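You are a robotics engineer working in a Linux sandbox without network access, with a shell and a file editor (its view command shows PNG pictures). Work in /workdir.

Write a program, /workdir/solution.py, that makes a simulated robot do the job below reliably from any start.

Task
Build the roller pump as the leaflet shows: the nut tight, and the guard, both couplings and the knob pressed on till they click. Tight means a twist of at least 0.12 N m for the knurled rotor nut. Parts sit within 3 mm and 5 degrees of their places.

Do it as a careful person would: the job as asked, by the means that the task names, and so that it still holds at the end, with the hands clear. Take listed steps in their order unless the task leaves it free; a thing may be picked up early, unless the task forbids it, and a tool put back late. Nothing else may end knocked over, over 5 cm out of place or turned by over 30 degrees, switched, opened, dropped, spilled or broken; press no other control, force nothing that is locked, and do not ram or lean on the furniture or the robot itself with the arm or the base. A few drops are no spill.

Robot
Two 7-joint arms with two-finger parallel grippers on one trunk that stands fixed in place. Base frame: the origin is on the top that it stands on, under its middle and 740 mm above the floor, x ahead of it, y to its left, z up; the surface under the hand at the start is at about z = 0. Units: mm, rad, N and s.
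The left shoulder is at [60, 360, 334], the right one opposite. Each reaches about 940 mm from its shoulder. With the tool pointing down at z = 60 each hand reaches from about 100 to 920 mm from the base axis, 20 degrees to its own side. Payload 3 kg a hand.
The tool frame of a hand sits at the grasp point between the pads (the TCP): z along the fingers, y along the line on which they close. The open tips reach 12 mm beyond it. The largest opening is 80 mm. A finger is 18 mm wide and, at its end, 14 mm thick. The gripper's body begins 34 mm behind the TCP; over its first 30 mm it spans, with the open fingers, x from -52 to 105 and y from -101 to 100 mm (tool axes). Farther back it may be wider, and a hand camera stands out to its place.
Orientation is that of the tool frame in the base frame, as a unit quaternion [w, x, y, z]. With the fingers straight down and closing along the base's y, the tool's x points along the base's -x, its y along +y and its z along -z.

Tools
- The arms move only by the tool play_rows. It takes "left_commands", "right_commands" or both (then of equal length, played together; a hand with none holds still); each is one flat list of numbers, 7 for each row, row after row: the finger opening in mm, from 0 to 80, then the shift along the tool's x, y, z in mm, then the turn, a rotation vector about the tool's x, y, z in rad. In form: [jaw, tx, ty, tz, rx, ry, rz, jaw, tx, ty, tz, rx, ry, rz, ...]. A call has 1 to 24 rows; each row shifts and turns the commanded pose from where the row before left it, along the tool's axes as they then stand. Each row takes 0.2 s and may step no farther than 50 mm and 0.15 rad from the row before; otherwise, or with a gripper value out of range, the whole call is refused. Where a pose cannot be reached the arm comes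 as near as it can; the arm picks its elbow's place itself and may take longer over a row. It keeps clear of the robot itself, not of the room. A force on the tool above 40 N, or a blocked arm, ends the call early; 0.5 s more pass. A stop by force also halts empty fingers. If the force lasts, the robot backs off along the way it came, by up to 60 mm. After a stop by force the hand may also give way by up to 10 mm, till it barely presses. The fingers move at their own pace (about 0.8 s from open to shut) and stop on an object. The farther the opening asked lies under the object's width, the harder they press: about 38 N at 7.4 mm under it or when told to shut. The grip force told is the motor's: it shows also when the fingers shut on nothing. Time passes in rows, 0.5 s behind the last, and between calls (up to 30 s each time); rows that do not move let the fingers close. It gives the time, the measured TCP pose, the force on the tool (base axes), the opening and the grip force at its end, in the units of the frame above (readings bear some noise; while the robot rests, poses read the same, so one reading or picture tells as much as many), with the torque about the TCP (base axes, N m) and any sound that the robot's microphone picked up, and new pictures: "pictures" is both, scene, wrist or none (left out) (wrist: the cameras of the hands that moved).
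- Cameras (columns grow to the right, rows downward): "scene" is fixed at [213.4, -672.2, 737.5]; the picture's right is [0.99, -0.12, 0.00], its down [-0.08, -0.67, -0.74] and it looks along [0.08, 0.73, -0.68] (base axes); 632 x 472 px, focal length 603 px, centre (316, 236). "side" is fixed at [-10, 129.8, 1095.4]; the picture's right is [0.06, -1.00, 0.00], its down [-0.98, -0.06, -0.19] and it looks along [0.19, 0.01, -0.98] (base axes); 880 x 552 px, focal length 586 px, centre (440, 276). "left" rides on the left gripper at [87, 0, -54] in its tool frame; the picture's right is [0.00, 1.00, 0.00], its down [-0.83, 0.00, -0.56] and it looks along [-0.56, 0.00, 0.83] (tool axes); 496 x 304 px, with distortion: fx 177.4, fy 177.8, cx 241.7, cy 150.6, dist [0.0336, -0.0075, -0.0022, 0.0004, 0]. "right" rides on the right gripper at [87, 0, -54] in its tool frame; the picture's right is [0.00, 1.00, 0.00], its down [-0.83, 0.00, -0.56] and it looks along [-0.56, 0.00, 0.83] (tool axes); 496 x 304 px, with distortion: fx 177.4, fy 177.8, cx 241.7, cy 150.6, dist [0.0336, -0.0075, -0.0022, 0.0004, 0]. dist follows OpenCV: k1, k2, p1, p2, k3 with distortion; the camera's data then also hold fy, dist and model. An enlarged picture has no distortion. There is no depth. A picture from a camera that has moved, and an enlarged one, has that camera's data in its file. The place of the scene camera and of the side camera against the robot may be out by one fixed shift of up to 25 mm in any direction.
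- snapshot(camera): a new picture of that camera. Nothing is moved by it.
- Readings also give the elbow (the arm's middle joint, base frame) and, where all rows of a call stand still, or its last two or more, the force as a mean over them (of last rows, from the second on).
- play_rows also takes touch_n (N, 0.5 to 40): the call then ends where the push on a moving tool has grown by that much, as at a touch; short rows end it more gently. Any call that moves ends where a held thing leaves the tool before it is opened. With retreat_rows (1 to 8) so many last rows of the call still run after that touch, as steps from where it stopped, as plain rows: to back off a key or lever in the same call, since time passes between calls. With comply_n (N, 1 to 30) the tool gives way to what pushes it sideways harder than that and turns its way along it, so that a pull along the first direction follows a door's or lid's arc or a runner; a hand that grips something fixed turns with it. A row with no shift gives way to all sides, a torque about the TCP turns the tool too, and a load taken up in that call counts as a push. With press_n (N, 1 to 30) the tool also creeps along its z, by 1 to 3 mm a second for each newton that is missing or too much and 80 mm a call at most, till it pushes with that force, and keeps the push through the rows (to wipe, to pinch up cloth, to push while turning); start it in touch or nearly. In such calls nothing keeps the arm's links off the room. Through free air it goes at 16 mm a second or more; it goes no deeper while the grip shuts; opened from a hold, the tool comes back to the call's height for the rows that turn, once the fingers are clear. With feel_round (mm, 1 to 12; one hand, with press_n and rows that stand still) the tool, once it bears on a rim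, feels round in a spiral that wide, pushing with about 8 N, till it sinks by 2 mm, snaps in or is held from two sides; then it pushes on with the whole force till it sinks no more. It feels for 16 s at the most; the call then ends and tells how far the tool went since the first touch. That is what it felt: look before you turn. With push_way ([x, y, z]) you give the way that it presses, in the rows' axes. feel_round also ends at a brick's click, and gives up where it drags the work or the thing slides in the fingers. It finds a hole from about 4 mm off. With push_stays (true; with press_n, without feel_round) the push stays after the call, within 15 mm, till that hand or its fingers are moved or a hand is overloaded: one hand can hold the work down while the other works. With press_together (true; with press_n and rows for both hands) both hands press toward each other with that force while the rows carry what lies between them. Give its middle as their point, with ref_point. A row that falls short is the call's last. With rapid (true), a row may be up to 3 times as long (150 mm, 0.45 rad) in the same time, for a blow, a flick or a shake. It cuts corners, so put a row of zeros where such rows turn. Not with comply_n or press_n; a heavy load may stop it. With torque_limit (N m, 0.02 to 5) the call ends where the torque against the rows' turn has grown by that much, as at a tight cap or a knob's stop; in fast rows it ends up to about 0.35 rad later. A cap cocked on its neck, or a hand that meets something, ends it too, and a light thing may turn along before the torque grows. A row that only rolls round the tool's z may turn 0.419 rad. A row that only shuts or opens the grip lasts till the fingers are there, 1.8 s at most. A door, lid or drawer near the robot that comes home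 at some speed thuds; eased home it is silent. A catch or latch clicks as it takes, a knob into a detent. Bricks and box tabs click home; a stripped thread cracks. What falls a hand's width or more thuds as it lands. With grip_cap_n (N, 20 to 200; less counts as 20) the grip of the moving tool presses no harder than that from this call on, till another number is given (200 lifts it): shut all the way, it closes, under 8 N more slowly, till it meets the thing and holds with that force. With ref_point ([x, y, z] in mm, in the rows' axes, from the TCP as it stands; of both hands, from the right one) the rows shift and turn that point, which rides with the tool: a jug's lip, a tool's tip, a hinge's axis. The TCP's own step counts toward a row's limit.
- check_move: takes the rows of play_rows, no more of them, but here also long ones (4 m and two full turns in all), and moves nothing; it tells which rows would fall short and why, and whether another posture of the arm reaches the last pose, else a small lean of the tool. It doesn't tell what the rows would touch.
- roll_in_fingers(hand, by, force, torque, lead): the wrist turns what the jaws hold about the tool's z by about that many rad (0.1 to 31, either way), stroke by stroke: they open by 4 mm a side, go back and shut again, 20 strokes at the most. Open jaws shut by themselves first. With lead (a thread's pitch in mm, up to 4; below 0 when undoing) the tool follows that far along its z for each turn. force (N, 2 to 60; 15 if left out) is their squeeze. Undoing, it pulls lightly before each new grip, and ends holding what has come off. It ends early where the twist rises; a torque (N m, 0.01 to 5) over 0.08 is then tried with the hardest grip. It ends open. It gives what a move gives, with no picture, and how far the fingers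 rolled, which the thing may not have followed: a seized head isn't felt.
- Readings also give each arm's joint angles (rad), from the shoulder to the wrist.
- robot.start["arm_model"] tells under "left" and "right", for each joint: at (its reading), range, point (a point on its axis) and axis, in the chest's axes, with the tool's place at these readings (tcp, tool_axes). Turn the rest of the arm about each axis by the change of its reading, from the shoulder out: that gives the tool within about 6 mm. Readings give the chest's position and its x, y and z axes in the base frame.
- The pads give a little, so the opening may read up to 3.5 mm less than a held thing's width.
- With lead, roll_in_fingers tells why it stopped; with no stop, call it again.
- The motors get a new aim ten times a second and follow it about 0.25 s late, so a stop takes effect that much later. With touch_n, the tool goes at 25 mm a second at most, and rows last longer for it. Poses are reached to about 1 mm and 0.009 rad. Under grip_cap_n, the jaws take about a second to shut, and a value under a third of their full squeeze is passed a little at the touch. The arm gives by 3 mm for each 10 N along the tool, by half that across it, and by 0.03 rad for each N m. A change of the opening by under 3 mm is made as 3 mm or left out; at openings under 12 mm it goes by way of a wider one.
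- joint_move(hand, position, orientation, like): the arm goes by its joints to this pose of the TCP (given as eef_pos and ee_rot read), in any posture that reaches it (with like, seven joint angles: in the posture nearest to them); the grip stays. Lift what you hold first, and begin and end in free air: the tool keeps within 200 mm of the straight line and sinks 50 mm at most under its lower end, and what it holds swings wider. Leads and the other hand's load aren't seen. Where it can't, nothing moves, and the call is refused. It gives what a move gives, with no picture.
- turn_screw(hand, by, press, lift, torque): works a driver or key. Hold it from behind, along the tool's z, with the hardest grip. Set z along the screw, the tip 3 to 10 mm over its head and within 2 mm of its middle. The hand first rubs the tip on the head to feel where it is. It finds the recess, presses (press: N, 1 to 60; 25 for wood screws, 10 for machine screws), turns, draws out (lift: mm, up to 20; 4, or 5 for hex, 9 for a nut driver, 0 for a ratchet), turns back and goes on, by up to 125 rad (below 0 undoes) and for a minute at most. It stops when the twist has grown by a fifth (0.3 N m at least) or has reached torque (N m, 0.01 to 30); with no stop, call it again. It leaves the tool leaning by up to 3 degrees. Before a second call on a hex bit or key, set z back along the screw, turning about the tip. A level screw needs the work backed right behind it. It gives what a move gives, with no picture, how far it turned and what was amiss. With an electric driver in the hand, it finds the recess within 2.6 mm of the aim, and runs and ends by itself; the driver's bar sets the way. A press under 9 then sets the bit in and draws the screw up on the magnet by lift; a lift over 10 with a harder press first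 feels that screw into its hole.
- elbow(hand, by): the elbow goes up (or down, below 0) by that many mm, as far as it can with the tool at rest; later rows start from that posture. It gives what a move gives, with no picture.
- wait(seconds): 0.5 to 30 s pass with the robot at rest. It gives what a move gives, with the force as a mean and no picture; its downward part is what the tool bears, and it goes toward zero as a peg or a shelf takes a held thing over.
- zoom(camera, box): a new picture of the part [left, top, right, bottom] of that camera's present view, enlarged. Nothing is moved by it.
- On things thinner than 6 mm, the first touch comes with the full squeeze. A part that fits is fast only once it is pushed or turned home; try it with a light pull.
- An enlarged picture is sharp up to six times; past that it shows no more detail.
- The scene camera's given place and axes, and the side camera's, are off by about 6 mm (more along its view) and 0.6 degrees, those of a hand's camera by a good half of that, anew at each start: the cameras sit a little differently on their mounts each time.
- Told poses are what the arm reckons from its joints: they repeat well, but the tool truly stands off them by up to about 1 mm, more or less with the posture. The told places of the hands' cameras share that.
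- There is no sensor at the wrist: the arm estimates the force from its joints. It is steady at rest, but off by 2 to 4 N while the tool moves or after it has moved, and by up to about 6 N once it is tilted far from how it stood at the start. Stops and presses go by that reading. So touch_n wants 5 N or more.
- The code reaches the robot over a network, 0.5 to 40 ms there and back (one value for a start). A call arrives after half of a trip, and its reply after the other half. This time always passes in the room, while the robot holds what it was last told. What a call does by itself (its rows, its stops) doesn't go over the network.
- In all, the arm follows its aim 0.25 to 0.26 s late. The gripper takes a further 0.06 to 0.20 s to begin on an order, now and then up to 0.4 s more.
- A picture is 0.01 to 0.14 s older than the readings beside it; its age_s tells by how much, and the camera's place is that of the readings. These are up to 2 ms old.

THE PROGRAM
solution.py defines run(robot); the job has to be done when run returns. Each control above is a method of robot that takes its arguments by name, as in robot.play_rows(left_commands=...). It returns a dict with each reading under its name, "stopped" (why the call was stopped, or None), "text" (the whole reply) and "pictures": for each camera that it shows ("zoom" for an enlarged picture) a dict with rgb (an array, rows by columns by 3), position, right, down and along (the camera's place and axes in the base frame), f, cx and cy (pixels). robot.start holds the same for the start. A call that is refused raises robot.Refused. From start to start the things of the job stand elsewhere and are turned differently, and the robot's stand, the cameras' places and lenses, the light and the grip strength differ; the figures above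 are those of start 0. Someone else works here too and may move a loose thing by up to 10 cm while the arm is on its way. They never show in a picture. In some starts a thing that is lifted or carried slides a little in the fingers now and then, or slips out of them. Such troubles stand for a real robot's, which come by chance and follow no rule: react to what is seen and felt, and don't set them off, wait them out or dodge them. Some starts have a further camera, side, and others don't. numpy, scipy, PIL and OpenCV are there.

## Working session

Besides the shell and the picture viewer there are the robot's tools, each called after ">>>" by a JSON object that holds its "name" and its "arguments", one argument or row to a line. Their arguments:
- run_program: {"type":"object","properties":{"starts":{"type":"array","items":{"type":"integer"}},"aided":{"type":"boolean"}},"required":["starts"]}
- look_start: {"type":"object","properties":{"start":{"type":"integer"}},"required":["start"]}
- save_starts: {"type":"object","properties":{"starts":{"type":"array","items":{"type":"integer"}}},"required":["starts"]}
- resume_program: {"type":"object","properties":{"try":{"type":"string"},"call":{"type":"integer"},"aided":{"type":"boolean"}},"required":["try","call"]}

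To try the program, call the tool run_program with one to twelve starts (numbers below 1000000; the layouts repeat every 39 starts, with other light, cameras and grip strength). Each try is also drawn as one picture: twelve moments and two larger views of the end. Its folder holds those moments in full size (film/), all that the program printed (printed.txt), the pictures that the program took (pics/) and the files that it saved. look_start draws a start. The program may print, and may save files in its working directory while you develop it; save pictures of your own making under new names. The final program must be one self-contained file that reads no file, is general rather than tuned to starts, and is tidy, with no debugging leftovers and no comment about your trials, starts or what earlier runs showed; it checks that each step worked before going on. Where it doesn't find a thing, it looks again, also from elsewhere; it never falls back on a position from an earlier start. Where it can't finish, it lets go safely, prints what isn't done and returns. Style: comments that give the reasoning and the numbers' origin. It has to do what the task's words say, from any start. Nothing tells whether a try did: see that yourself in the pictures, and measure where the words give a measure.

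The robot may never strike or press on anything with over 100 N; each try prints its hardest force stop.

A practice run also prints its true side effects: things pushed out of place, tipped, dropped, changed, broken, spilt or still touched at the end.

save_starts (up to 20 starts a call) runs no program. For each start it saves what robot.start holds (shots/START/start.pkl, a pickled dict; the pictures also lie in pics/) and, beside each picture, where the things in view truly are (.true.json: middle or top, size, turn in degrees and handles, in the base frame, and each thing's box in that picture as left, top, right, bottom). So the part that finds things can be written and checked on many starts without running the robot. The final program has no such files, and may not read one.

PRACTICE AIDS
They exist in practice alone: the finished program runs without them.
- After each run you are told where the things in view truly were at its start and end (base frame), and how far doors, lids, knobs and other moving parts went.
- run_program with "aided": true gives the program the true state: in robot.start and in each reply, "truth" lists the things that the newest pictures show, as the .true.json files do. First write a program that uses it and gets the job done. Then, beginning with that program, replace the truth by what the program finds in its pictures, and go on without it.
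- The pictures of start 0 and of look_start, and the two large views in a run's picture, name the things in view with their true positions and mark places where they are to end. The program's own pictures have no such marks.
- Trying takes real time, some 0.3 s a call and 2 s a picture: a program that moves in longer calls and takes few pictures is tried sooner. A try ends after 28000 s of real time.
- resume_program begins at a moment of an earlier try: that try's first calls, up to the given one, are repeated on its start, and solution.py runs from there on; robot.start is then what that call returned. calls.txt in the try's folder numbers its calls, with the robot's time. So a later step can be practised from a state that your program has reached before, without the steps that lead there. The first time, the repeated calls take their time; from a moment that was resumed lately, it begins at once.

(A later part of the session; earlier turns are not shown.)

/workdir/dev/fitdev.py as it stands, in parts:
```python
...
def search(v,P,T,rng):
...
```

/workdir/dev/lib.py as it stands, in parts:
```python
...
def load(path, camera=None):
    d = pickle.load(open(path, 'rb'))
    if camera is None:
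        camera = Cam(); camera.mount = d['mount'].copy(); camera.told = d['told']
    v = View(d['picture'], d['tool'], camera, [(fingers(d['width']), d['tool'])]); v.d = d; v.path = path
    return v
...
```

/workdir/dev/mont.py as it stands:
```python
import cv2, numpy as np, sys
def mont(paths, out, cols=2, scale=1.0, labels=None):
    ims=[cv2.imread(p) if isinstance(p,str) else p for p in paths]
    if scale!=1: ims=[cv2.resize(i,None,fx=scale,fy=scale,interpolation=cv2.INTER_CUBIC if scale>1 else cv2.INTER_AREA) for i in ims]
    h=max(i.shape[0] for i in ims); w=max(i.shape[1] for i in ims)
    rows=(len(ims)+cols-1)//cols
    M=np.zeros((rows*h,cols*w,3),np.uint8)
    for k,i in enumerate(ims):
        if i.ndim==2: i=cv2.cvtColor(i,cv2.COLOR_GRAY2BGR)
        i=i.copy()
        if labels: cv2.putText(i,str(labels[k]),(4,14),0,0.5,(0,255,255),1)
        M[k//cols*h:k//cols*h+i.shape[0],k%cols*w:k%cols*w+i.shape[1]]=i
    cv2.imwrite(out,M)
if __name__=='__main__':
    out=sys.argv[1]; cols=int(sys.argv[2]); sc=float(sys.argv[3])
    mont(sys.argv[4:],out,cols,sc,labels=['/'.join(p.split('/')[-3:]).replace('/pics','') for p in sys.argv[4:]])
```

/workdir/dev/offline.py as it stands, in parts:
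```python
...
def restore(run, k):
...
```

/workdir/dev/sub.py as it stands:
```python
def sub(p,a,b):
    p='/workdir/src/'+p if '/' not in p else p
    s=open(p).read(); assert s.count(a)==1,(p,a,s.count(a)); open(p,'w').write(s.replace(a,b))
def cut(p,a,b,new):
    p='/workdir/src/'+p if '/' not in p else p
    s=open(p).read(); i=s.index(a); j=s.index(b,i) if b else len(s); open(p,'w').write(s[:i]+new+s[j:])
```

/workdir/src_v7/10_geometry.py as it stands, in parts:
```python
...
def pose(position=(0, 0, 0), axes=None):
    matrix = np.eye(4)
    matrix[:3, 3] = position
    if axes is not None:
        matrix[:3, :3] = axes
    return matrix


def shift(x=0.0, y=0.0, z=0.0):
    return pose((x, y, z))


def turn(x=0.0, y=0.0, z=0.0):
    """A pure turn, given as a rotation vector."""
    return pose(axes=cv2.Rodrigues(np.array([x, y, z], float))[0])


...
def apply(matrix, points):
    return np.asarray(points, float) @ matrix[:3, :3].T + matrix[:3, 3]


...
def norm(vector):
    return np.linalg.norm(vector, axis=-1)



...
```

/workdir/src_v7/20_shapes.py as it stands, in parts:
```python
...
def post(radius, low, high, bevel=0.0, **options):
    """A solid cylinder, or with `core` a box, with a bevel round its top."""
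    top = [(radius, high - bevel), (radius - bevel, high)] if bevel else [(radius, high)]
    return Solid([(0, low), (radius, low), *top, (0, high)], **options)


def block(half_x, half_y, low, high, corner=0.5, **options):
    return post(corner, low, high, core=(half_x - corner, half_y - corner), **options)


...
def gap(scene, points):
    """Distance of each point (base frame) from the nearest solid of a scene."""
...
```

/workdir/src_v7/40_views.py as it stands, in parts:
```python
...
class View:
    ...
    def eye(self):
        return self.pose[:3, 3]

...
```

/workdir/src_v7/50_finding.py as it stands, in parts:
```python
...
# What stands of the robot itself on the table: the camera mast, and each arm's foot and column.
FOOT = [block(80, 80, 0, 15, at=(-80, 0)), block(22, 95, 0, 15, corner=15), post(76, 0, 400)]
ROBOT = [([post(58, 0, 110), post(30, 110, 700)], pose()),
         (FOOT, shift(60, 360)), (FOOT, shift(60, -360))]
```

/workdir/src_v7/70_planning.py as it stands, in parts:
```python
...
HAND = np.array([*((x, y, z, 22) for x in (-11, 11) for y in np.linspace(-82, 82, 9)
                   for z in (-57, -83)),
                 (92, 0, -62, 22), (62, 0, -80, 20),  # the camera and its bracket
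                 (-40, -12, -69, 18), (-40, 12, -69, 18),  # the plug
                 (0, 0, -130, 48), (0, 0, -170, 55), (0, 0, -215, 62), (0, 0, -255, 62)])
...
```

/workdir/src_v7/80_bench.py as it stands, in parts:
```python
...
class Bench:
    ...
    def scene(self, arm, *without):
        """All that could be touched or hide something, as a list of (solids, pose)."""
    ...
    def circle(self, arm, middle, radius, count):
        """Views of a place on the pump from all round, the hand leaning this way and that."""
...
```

View /tmp/m.png

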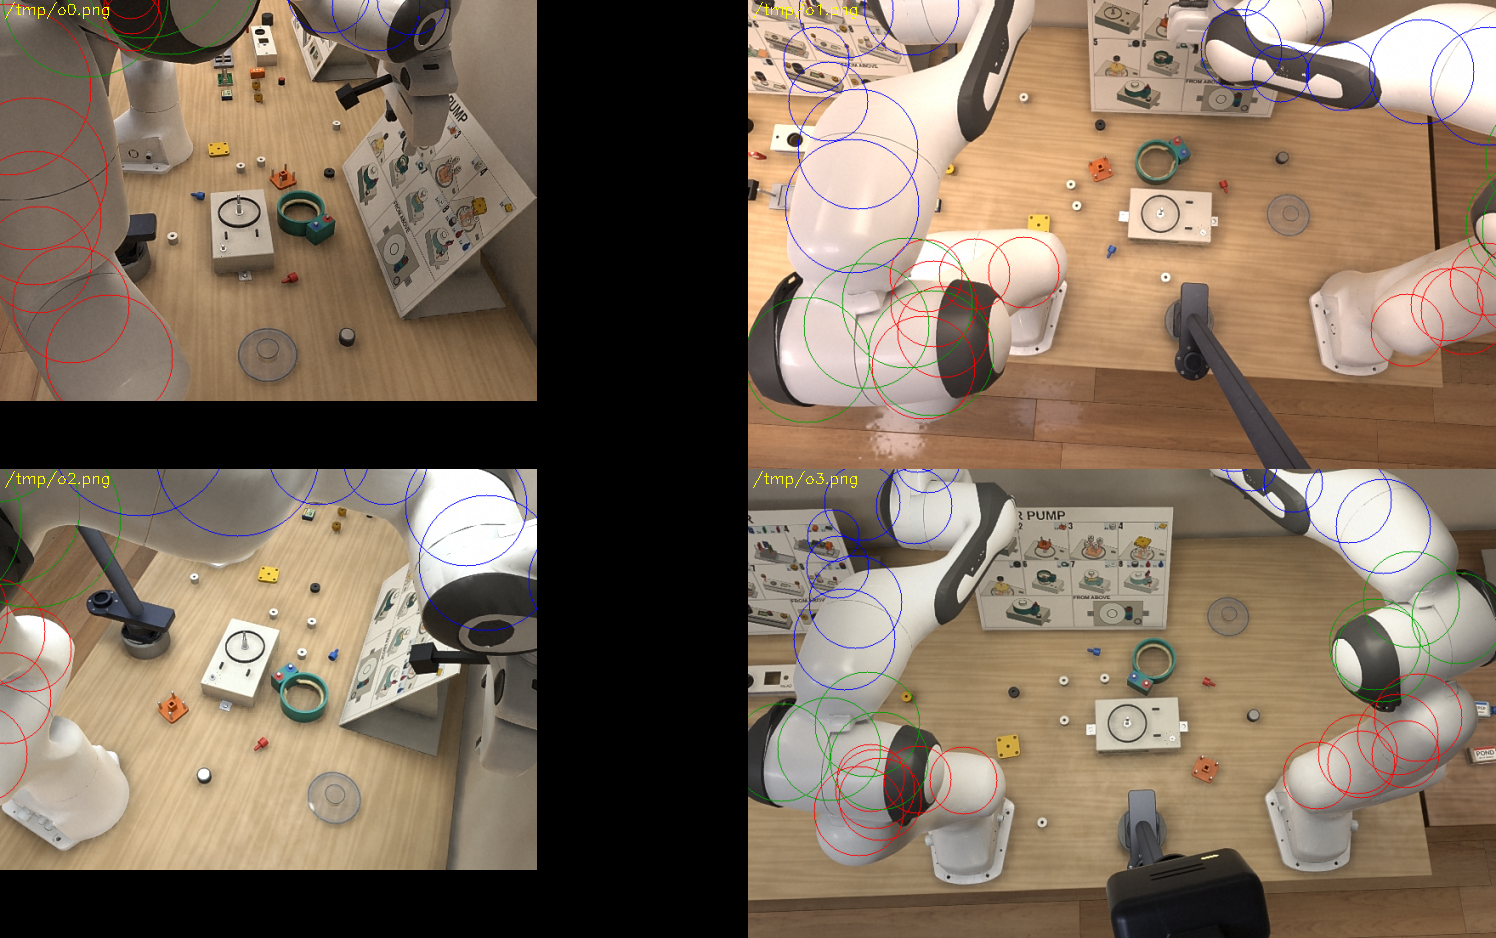

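```bash
cd /workdir && cat > src/55_linkage.py <<'E'


# ---------------------------------------------------------------------------------------------
# An arm's joints and links. A posture is seven joint angles; all works on arrays of postures.
# ---------------------------------------------------------------------------------------------

# The links as balls. Each rides on a joint, and lies so far from that joint's point along its
# axis and along the axis of another joint: joint, mm, other joint, mm, radius.
LINKS = np.array([(0, -80, 1, -40, 58), (1, -75, 0, 0, 56), (1, 0, 0, 0, 56), (1, 75, 0, 0, 56),
                  (2, -230, 1, 35, 60), (2, -160, 1, 0, 58), (2, -90, 1, 0, 58),
                  (3, -55, 2, 0, 56), (3, 55, 2, 0, 56), (3, 25, 2, -50, 62), (3, -25, 4, 50, 62),
                  (4, -280, 5, 0, 58), (4, -215, 5, 10, 56), (4, -150, 5, 55, 40),
                  (4, -85, 5, 85, 36), (5, 75, 4, 0, 55), (5, 0, 4, 0, 55)])
ELBOW, WRIST = 7, 14  # the first balls of these parts of the arm


class Linkage:
    def __init__(self, start, side):
        model = start["arm_model"][side]
        chest = pose(start["chest position"], np.transpose(start["chest axes"]))
        self.points = apply(chest, model["point"])
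        self.axes = np.array(model["axis"]) @ chest[:3, :3].T
        self.axes /= norm(self.axes)[:, None]
        self.zero, self.limits = np.array(model["at"]), np.transpose(model["range"])
        self.tool = chest @ pose(model["tcp"], np.transpose(model["tool_axes"]))
        self.twists = np.zeros((7, 4, 4))
        self.twists[:, :3, :3] = np.cross(np.eye(3), self.axes[:, None])
        self.twists[:, :3, 3] = np.cross(self.points, self.axes)
        self.sense = np.sign(self.axes[0, 2])  # the left arm is the right one's mirror image
        joint, along, other, aside, _ = LINKS.T
        self.centres = self.points[joint] + self.sense * (along[:, None] * self.axes[joint]
                                                          + aside[:, None] * self.axes[other])

    def frames(self, postures):
        """How each link has moved since the start: an array of postures by 7 by 4 by 4."""
        angles = (postures - self.zero)[..., None, None]
        frames = (np.eye(4) + np.sin(angles) * self.twists
                  + (1 - np.cos(angles)) * (self.twists @ self.twists))
        for k in range(1, 7):
            frames[..., k, :, :] = frames[..., k - 1, :, :] @ frames[..., k, :, :]
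        return frames

    def tools(self, postures):
        return self.frames(postures)[..., 6, :, :] @ self.tool

    def balls(self, postures):
        frames = self.frames(postures)[..., LINKS[:, 0], :3, :]
        return (frames[..., :3] @ self.centres[..., None])[..., 0] + frames[..., 3]

    def solve(self, tool, postures, rounds):
        """Bring postures towards a tool pose as rows do, by the least turning of the joints.

        Returns them, and by how many mm each misses the pose. A radian counts as 300 mm.
        """
        for left in range(rounds, -1, -1):
            frames = self.frames(postures)
            tools = frames[:, 6] @ self.tool
            turns = Rotation.from_matrix(tool[:3, :3] @ tools[:, :3, :3].transpose(0, 2, 1))
            misses = np.hstack([tool[:3, 3] - tools[:, :3, 3], 300 * turns.as_rotvec()])
            if left:
                axes = (frames[..., :3, :3] @ self.axes[..., None])[..., 0]
                points = (frames[..., :3, :3] @ self.points[..., None])[..., 0] + frames[..., :3, 3]
                effects = np.dstack([np.cross(axes, tools[:, None, :3, 3] - points), 300 * axes])
                system = effects.transpose(0, 2, 1) @ effects + 50 * np.eye(6)
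                steps = (effects @ np.linalg.solve(system, misses[..., None]))[..., 0]
                steps /= np.maximum(norm(steps) / 0.5, 1)[:, None]
                postures = np.clip(postures + steps, *self.limits)
        return postures, norm(misses)
E
python3 - <<'E'
exec(open('/workdir/dev/sub.py').read())
sub('50_finding.py','''FOOT = [block(80, 80, 0, 15, at=(-80, 0)), block(22, 95, 0, 15, corner=15), post(76, 0, 400)]
ROBOT = [([post(58, 0, 110), post(30, 110, 700)], pose()),''','''FOOT = [block(80, 80, 0, 15, at=(-80, 0)), block(22, 95, 0, 15, corner=15),
        block(75, 60, 0, 110, corner=30, at=(-75, 0)), post(76, 0, 100), post(60, 100, 334)]
ROBOT = [([post(58, 0, 110), block(85, 30, 70, 120, at=(-12, 0)), post(25, 110, 900)], pose()),''')
E
cat > /tmp/t5.py <<'E'
exec(open('/workdir/dev/lib.py').read())
S=pickle.load(open('/workdir/shots/0/start.pkl','rb')); L={'l':Linkage(S,'left'),'r':Linkage(S,'right')}
rows=[]
for f in glob.glob('/workdir/runs/0[34]*/trace.txt'):
    last={}
    for l in open(f):
        t=l.split(); side=t[2]; q=np.array(re.search(r'q \[([^\]]*)\]',l).group(1).split(),float); last[side]=q
        lk=L[side]; links=lk.balls(q); hand=apply(lk.tools(q),HAND[:,:3]); o='r' if side=='l' else 'l'
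        P=np.vstack([links[ELBOW:],hand]); R=np.r_[LINKS[ELBOW:,4],HAND[:,3]]
        g=[(gap(ROBOT[:1],P)-R),(gap(ROBOT[1:],P)-R),(norm(P[WRIST-ELBOW:,None]-links[:ELBOW])-R[WRIST-ELBOW:,None]-LINKS[:ELBOW,4]).min(1), (norm(P[:,None]-L[o].balls(last.get(o,np.array(S[{'l':'left','r':'right'}[o]+'_joint angles']))))-R[:,None]-LINKS[:,4]).min(1)]
        txt=l.split(']')[-1].strip()
        rows.append((min(x.min() for x in g),[round(x.min()) for x in g],[int(x.argmin()) for x in g],f.split('/')[-2],t[0],side,txt[:100] if 'so far' not in txt[:60] else ''))
for r in sorted(rows,key=lambda r:r[0])[:14]: print(r[1:])
print()
for r in rows:
    if 'body' in r[-1] or 'other arm' in r[-1] or 'leant' in r[-1]: print(r[1:])
E
python3 /tmp/t5.py
```

```text
([-52, 99, 164, 97], [8, 45, 0, 53], '040_start2', '285', 'l', 'left hand out of reach, approached as far as the arm can: row 10 (row 10: the arm would me')
([-47, 184, 211, 92], [8, 2, 37, 53], '040_start4', '814', 'l', '')
([-46, 129, 229, 89], [8, 10, 0, 53], '040_start4', '513', 'r', '')
([-46, 97, 157, 103], [8, 44, 0, 53], '040_start2', '286', 'l', '')
([-45, 114, 220, 101], [8, 10, 0, 53], '040_start4', '515', 'r', '')
([-44, 122, 213, 93], [8, 10, 0, 53], '040_start4', '520', 'r', '')
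([-42, 154, 164, 118], [8, 53, 2, 53], '040_start4', '812', 'l', '')
([-42, 109, 221, 108], [8, 10, 0, 53], '040_start4', '516', 'r', '')
([-39, 160, 275, 182], [1, 2, 0, 4], '040_start4', '693', 'r', 'the right forearm leant on something, up to 46 N | hardest press of base, trunk or arm so')
([-38, 92, 158, 112], [8, 44, 0, 53], '040_start2', '293', 'l', '')
([-35, 112, 217, 111], [8, 10, 0, 53], '040_start4', '517', 'r', '')
([-35, 112, 217, 111], [8, 10, 0, 53], '040_start4', '519', 'r', '')
([-33, 79, 207, 79], [8, 10, 0, 52], '037_start19', '238', 'r', "stop 4 (right hand): the arm was blocked (arm near the robot's body)")
([-33, 195, 199, 207], [8, 9, 2, 8], '040_start4', '629', 'l', '')

([-33, 79, 207, 79], [8, 10, 0, 52], '037_start19', '238', 'r', "stop 4 (right hand): the arm was blocked (arm near the robot's body)")
([-25, 70, 229, 99], [7, 48, 0, 51], '040_start19', '158', 'l', "stop 19 (left hand): the arm was blocked (arm near the robot's body)")
([354, 215, 295, 581], [1, 2, 39, 28], '040_start19', '178', 'l', 'the left wrist leant on something, up to 118 N | hardest press of base, trunk or arm so fa')
([318, 222, 261, 504], [1, 2, 37, 8], '040_start19', '180', 'l', 'the left wrist leant on something, up to 14 N | hardest press of base, trunk or arm so far')
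([-39, 160, 275, 182], [1, 2, 0, 4], '040_start4', '693', 'r', 'the right forearm leant on something, up to 46 N | hardest press of base, trunk or arm so')
([-22, 164, 261, 195], [1, 2, 0, 53], '040_start4', '694', 'r', 'the right forearm leant on something, up to 5 N | hardest press of base, trunk or arm so f')
```

```bash
cd /workdir && cat > /tmp/t6.py <<'E'
exec(open('/workdir/dev/lib.py').read())
ims=[]
def pts(p,P):
    R=np.array([p['right'],p['down'],p['along']]); c=(np.asarray(P,float)-p['position'])@R.T
    return c[:,:2]/c[:,2:]*p['f']+[p['cx'],p['cy']], c[:,2]
for n in range(39):
    s=pickle.load(open(f'/workdir/shots/{n}/start.pkl','rb'))
    print(n, np.round(s['pictures']['scene']['position']), np.round(s['pictures']['side']['position']) if 'side' in s['pictures'] else '', end=' | ') if n<10 else 0
for n,cam in ((19,'scene'),(19,'side'),(0,'side'),(1,'scene'),(3,'scene'),(5,'scene')):
    s=pickle.load(open(f'/workdir/shots/{n}/start.pkl','rb'))
    p=s['pictures'][cam]; im=np.ascontiguousarray(p['rgb'][...,::-1])
    for k,col in ((0,(0,0,255)),(0.25,(0,200,0))):
        px,d=pts(p,[(-k*max(z-100,0),0,z) for z in range(0,901,100)])
        for a,dd in zip(px,d):
            if dd>50: cv2.circle(im,tuple(int(v) for v in a),3,col,-1)
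    cv2.imwrite(f'/tmp/o{len(ims)}.png',im[:,:632] if cam=='scene' else im[80:,150:782]); ims.append(f'/tmp/o{len(ims)}.png')
os.system('python3 /workdir/dev/mont.py /tmp/m.png 3 0.7 '+' '.join(ims))
E
python3 /tmp/t6.py
```

```text
0 [ 213. -672.  738.] [ -10.  130. 1095.] | 1 [-152.  316.  865.] [  215. -1027.   332.] | 2 [ 133. -787.  811.] [500. 746. 388.] | 3 [-168.  290.  927.] [590. 684. 555.] | 4 [-247. -281.  911.] [ 508. -741.  328.] | 5 [537. 947. 787.] [  35.  -44. 1031.] | 6 [ 156. -655.  643.] [517. 818. 468.] | 7 [518. 565. 759.] [ -74.   99. 1370.] | 8 [434. 504. 854.] [ -673. -1370.   879.] | 9 [-188.  314.  747.] [  43. -967.  487.] | 
```

View /tmp/m.png

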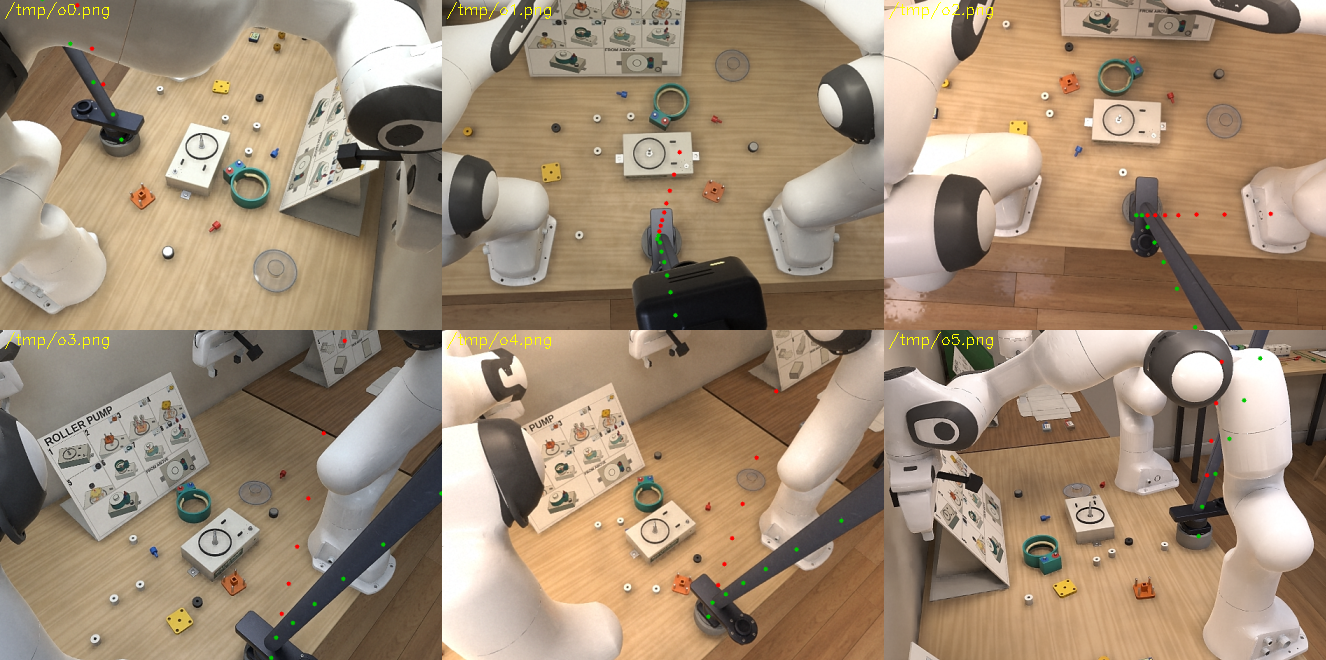

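```bash
cd /workdir && python3 - <<'E'
exec(open('/workdir/dev/sub.py').read())
sub('50_finding.py','''ROBOT = [([post(58, 0, 110), block(85, 30, 70, 120, at=(-12, 0)), post(25, 110, 900)], pose()),''','''ROBOT = [([post(52, 0, 70), block(85, 30, 60, 105, at=(-12, 0))], pose()),
         ([post(24, 0, 900)], shift(z=100) @ turn(y=-0.2)),''')
E
sed -i 's/ROBOT\[:1\]/ROBOT[:2]/; s/ROBOT\[1:\]/ROBOT[2:]/; s/\[:14\]: print/[:9]: print/' /tmp/t5.py; cat >> /tmp/t5.py <<'E'
exec(open('/workdir/dev/offline.py').read())
job=restore('040_start4',11); arm=job.arms[1]
for q in ([1.83,1.1,-1.03,2.1,-0.54,-0.55,-1.72],[1.85,0.91,-1.07,2.14,-0.66,-0.47,-1.74]):
    B=L['r'].balls(np.array(q)); print((gap(job.scene(arm),B)-LINKS[:,4]).round(), B[-3:])
job=restore('040_start19',0); B=L['l'].balls(np.array([-1.12,0.39,1.38,1.79,0.17,1.93,-0.24])); print((B[:,0]+LINKS[:,4]).round(), job.fixed[0][1][0,3]-500)
E
python3 /tmp/t5.py
```

```text
([-22, 185, 210, 181], [10, 2, 46, 8], '040_start4', '625', 'l', '')
([-22, 183, 208, 178], [10, 2, 46, 8], '040_start4', '626', 'l', '')
([-22, 183, 208, 178], [10, 2, 46, 8], '040_start4', '628', 'l', '')
([-19, 190, 207, 192], [10, 2, 46, 8], '040_start4', '624', 'l', '')
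([-11, 109, 221, 108], [8, 10, 0, 53], '040_start4', '516', 'r', '')
([-10, 114, 220, 101], [8, 10, 0, 53], '040_start4', '515', 'r', '')
([-10, 85, 175, 129], [10, 44, 0, 53], '040_start2', '289', 'l', '')
([-10, 79, 207, 79], [8, 10, 0, 52], '037_start19', '238', 'r', "stop 4 (right hand): the arm was blocked (arm near the robot's body)")
([-9, 87, 166, 122], [10, 44, 0, 53], '040_start2', '288', 'l', '')

([-10, 79, 207, 79], [8, 10, 0, 52], '037_start19', '238', 'r', "stop 4 (right hand): the arm was blocked (arm near the robot's body)")
([4, 70, 229, 99], [8, 48, 0, 51], '040_start19', '158', 'l', "stop 19 (left hand): the arm was blocked (arm near the robot's body)")
([407, 215, 295, 581], [1, 2, 39, 28], '040_start19', '178', 'l', 'the left wrist leant on something, up to 118 N | hardest press of base, trunk or arm so fa')
([358, 222, 261, 504], [1, 2, 37, 8], '040_start19', '180', 'l', 'the left wrist leant on something, up to 14 N | hardest press of base, trunk or arm so far')
([6, 160, 275, 182], [1, 2, 0, 4], '040_start4', '693', 'r', 'the right forearm leant on something, up to 46 N | hardest press of base, trunk or arm so')
([27, 164, 261, 195], [1, 2, 0, 53], '040_start4', '694', 'r', 'the right forearm leant on something, up to 5 N | hardest press of base, trunk or arm so f')
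[334. 364. 401. 446. 366. 384. 394. 369. 330. 317. 306. 248. 187. 127.  62.  -1.  66.] [[248.16 -10.45 203.27]
 [320.48 -11.81 157.52]
 [366.25   9.85 212.84]]
[333. 363. 401. 447. 379. 410. 431. 421. 382. 363. 357. 307. 248. 186. 121.  51. 117.] [[247.2  -12.77 265.46]
 [317.94  -7.31 217.6 ]
 [364.52  12.29 273.02]]
[ 82.  48. 116. 183. 126. 144. 155. 260. 235. 274. 304. 374. 429. 464. 514. 611. 623.] 674.0
```

```bash
cd /workdir && ls -la . src dev runs 2>/dev/null | head -120 && wc -l src/*.py
```

```text
.:
total 144
drwxr-xr-x 10 agent agent  4096 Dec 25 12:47 .
drwxr-xr-x 22 root  root   4096 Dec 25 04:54 ..
drwxr-xr-x  2 agent agent  4096 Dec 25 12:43 dev
drwxr-xr-x  2 agent agent  4096 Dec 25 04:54 pics
drwxr-xr-x 85 agent agent  4096 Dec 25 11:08 runs
drwxr-xr-x 41 agent agent  4096 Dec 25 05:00 shots
-rw-r--r--  1 agent agent 96229 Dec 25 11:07 solution.py
drwxr-xr-x  2 agent agent  4096 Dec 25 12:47 src
drwxr-xr-x  2 agent agent  4096 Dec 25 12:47 src_v7
drwxr-xr-x  3 agent agent  4096 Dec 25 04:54 start0
drwxr-xr-x  2 agent agent  4096 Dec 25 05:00 view

dev:
total 184
drwxr-xr-x  2 agent agent  4096 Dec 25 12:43 .
drwxr-xr-x 10 agent agent  4096 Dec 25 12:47 ..
-rw-r--r--  1 agent agent  1361 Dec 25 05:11 ba1.py
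-rw-r--r--  1 agent agent  1670 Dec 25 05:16 ba2.py
-rw-r--r--  1 agent agent  2673 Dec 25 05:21 ba3.py
-rw-r--r--  1 agent agent  4231 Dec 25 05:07 base.py
-rw-r--r--  1 agent agent  1970 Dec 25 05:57 build.py
-rw-r--r--  1 agent agent  2630 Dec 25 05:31 colstat.py
-rw-r--r--  1 agent agent  4095 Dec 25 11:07 dump.py
-rw-r--r--  1 agent agent  5686 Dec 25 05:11 fitdev.py
-rw-r--r--  1 agent agent   628 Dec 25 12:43 fk.py
-rw-r--r--  1 agent agent 60270 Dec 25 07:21 layouts.py
-rw-r--r--  1 agent agent  1795 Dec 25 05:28 lib.py
-rw-r--r--  1 agent agent  1216 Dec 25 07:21 mk_layouts.py
-rw-r--r--  1 agent agent  2120 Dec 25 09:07 mock.py
-rw-r--r--  1 agent agent   913 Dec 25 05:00 mont.py
-rw-r--r--  1 agent agent  1543 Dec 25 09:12 offline.py
-rw-r--r--  1 agent agent   800 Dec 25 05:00 overview.py
-rw-r--r--  1 agent agent   793 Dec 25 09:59 resume.py
-rw-r--r--  1 agent agent  1007 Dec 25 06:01 shape.py
-rw-r--r--  1 agent agent   329 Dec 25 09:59 sub.py
-rw-r--r--  1 agent agent  1714 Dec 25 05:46 t_find.py
-rw-r--r--  1 agent agent  1106 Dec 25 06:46 t_hold.py
-rw-r--r--  1 agent agent  1299 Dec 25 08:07 x_hard.py
-rw-r--r--  1 agent agent  1242 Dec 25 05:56 x_models.py
-rw-r--r--  1 agent agent  1099 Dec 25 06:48 x_models2.py
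-rw-r--r--  1 agent agent  1937 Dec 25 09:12 x_plans.py
-rw-r--r--  1 agent agent  1253 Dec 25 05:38 x_reach.py
-rw-r--r--  1 agent agent   699 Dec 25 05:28 x_survey.py
-rw-r--r--  1 agent agent  2035 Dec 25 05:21 x_under.py

runs:
total 392
drwxr-xr-x 85 agent agent  4096 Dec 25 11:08 .
drwxr-xr-x 10 agent agent  4096 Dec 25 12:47 ..
drwxr-xr-x  4 agent agent  4096 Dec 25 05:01 003_start0
drwxr-xr-x  4 agent agent  4096 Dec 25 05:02 004_start0
drwxr-xr-x  4 agent agent  4096 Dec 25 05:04 005_start1
drwxr-xr-x  4 agent agent  4096 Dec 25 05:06 006_start0
drwxr-xr-x  4 agent agent  4096 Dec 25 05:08 007_start0
drwxr-xr-x  4 agent agent  4096 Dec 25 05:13 008_start0
drwxr-xr-x  4 agent agent  4096 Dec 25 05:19 009_start0
drwxr-xr-x  4 agent agent  4096 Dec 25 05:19 009_start4
drwxr-xr-x  4 agent agent  4096 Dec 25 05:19 009_start8
drwxr-xr-x  4 agent agent  4096 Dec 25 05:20 010_start0
drwxr-xr-x  4 agent agent  4096 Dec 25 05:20 010_start4
drwxr-xr-x  4 agent agent  4096 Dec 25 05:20 010_start8
drwxr-xr-x  4 agent agent  4096 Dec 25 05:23 011_start1
drwxr-xr-x  4 agent agent  4096 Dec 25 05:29 012_start14
drwxr-xr-x  4 agent agent  4096 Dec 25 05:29 012_start19
drwxr-xr-x  4 agent agent  4096 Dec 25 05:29 012_start2
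drwxr-xr-x  4 agent agent  4096 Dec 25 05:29 012_start20
drwxr-xr-x  4 agent agent  4096 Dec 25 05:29 012_start23
drwxr-xr-x  4 agent agent  4096 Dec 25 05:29 012_start35
drwxr-xr-x  4 agent agent  4096 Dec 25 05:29 012_start38
drwxr-xr-x  4 agent agent  4096 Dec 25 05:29 012_start4
drwxr-xr-x  4 agent agent  4096 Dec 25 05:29 012_start8
drwxr-xr-x  4 agent agent  4096 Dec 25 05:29 012_start9
drwxr-xr-x  4 agent agent  4096 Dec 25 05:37 013_start15
drwxr-xr-x  4 agent agent  4096 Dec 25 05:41 014_start15
drwxr-xr-x  4 agent agent  4096 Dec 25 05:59 015_start12
drwxr-xr-x  4 agent agent  4096 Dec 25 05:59 015_start7
drwxr-xr-x  4 agent agent  4096 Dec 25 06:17 016_start18
drwxr-xr-x  4 agent agent  4096 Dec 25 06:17 016_start37
drwxr-xr-x  4 agent agent  4096 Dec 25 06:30 017_start37
drwxr-xr-x  4 agent agent  4096 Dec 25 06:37 018_start37
drwxr-xr-x  4 agent agent  4096 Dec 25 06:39 019_start37
drwxr-xr-x  4 agent agent  4096 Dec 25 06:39 020_start37
drwxr-xr-x  4 agent agent  4096 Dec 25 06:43 021_start18
drwxr-xr-x  4 agent agent  4096 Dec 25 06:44 022_start18
drwxr-xr-x  4 agent agent  4096 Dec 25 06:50 023_start18
drwxr-xr-x  4 agent agent  4096 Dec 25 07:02 024_start18
drwxr-xr-x  4 agent agent  4096 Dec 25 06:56 024_start37
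drwxr-xr-x  4 agent agent  4096 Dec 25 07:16 025_start18
drwxr-xr-x  4 agent agent  4096 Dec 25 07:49 026_start18
drwxr-xr-x  4 agent agent  4096 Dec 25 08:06 027_start37
drwxr-xr-x  3 agent agent  4096 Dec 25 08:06 028_start8
drwxr-xr-x  4 agent agent  4096 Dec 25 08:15 029_start8
drwxr-xr-x  4 agent agent  4096 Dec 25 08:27 030_start40
drwxr-xr-x  4 agent agent  4096 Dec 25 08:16 030_start45
drwxr-xr-x  4 agent agent  4096 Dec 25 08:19 030_start46
drwxr-xr-x  4 agent agent  4096 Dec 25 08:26 030_start50
drwxr-xr-x  4 agent agent  4096 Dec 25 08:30 031_start45
drwxr-xr-x  4 agent agent  4096 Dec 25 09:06 032_start0
drwxr-xr-x  4 agent agent  4096 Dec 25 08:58 032_start1
drwxr-xr-x  4 agent agent  4096 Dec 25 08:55 032_start2
drwxr-xr-x  4 agent agent  4096 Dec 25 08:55 032_start3
drwxr-xr-x  3 agent agent  4096 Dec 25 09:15 033_start15
drwxr-xr-x  3 agent agent  4096 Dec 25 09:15 033_start19
drwxr-xr-x  3 agent agent  4096 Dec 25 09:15 033_start20
drwxr-xr-x  3 agent agent  4096 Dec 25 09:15 033_start30
drwxr-xr-x  3 agent agent  4096 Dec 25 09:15 033_start37
drwxr-xr-x  3 agent agent  4096 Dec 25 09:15 033_start38
drwxr-xr-x  3 agent agent  4096 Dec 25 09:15 033_start4
drwxr-xr-x  3 agent agent  4096 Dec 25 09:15 033_start45
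drwxr-xr-x  3 agent agent  4096 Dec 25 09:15 033_start46
drwxr-xr-x  3 agent agent  4096 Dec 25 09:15 033_start5
drwxr-xr-x  4 agent agent  4096 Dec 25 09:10 033_start50
drwxr-xr-x  4 agent agent  4096 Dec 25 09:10 033_start8
drwxr-xr-x  4 agent agent  4096 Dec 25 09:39 034_start37
drwxr-xr-x  4 agent agent  4096 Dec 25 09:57 034_start8
drwxr-xr-x  4 agent agent  4096 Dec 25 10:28 035_start15
drwxr-xr-x  4 agent agent 12288 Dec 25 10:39 035_start19
   12 src/00_head.py
   86 src/10_geometry.py
  159 src/20_shapes.py
   92 src/30_parts.py
  163 src/40_views.py
  172 src/50_finding.py
   68 src/55_linkage.py
  243 src/60_arm.py
   80 src/70_planning.py
  213 src/80_bench.py
  121 src/85_grips.py
  266 src/87_handling.py
  181 src/90_fitting.py
   70 src/95_job.py
 1926 total
```

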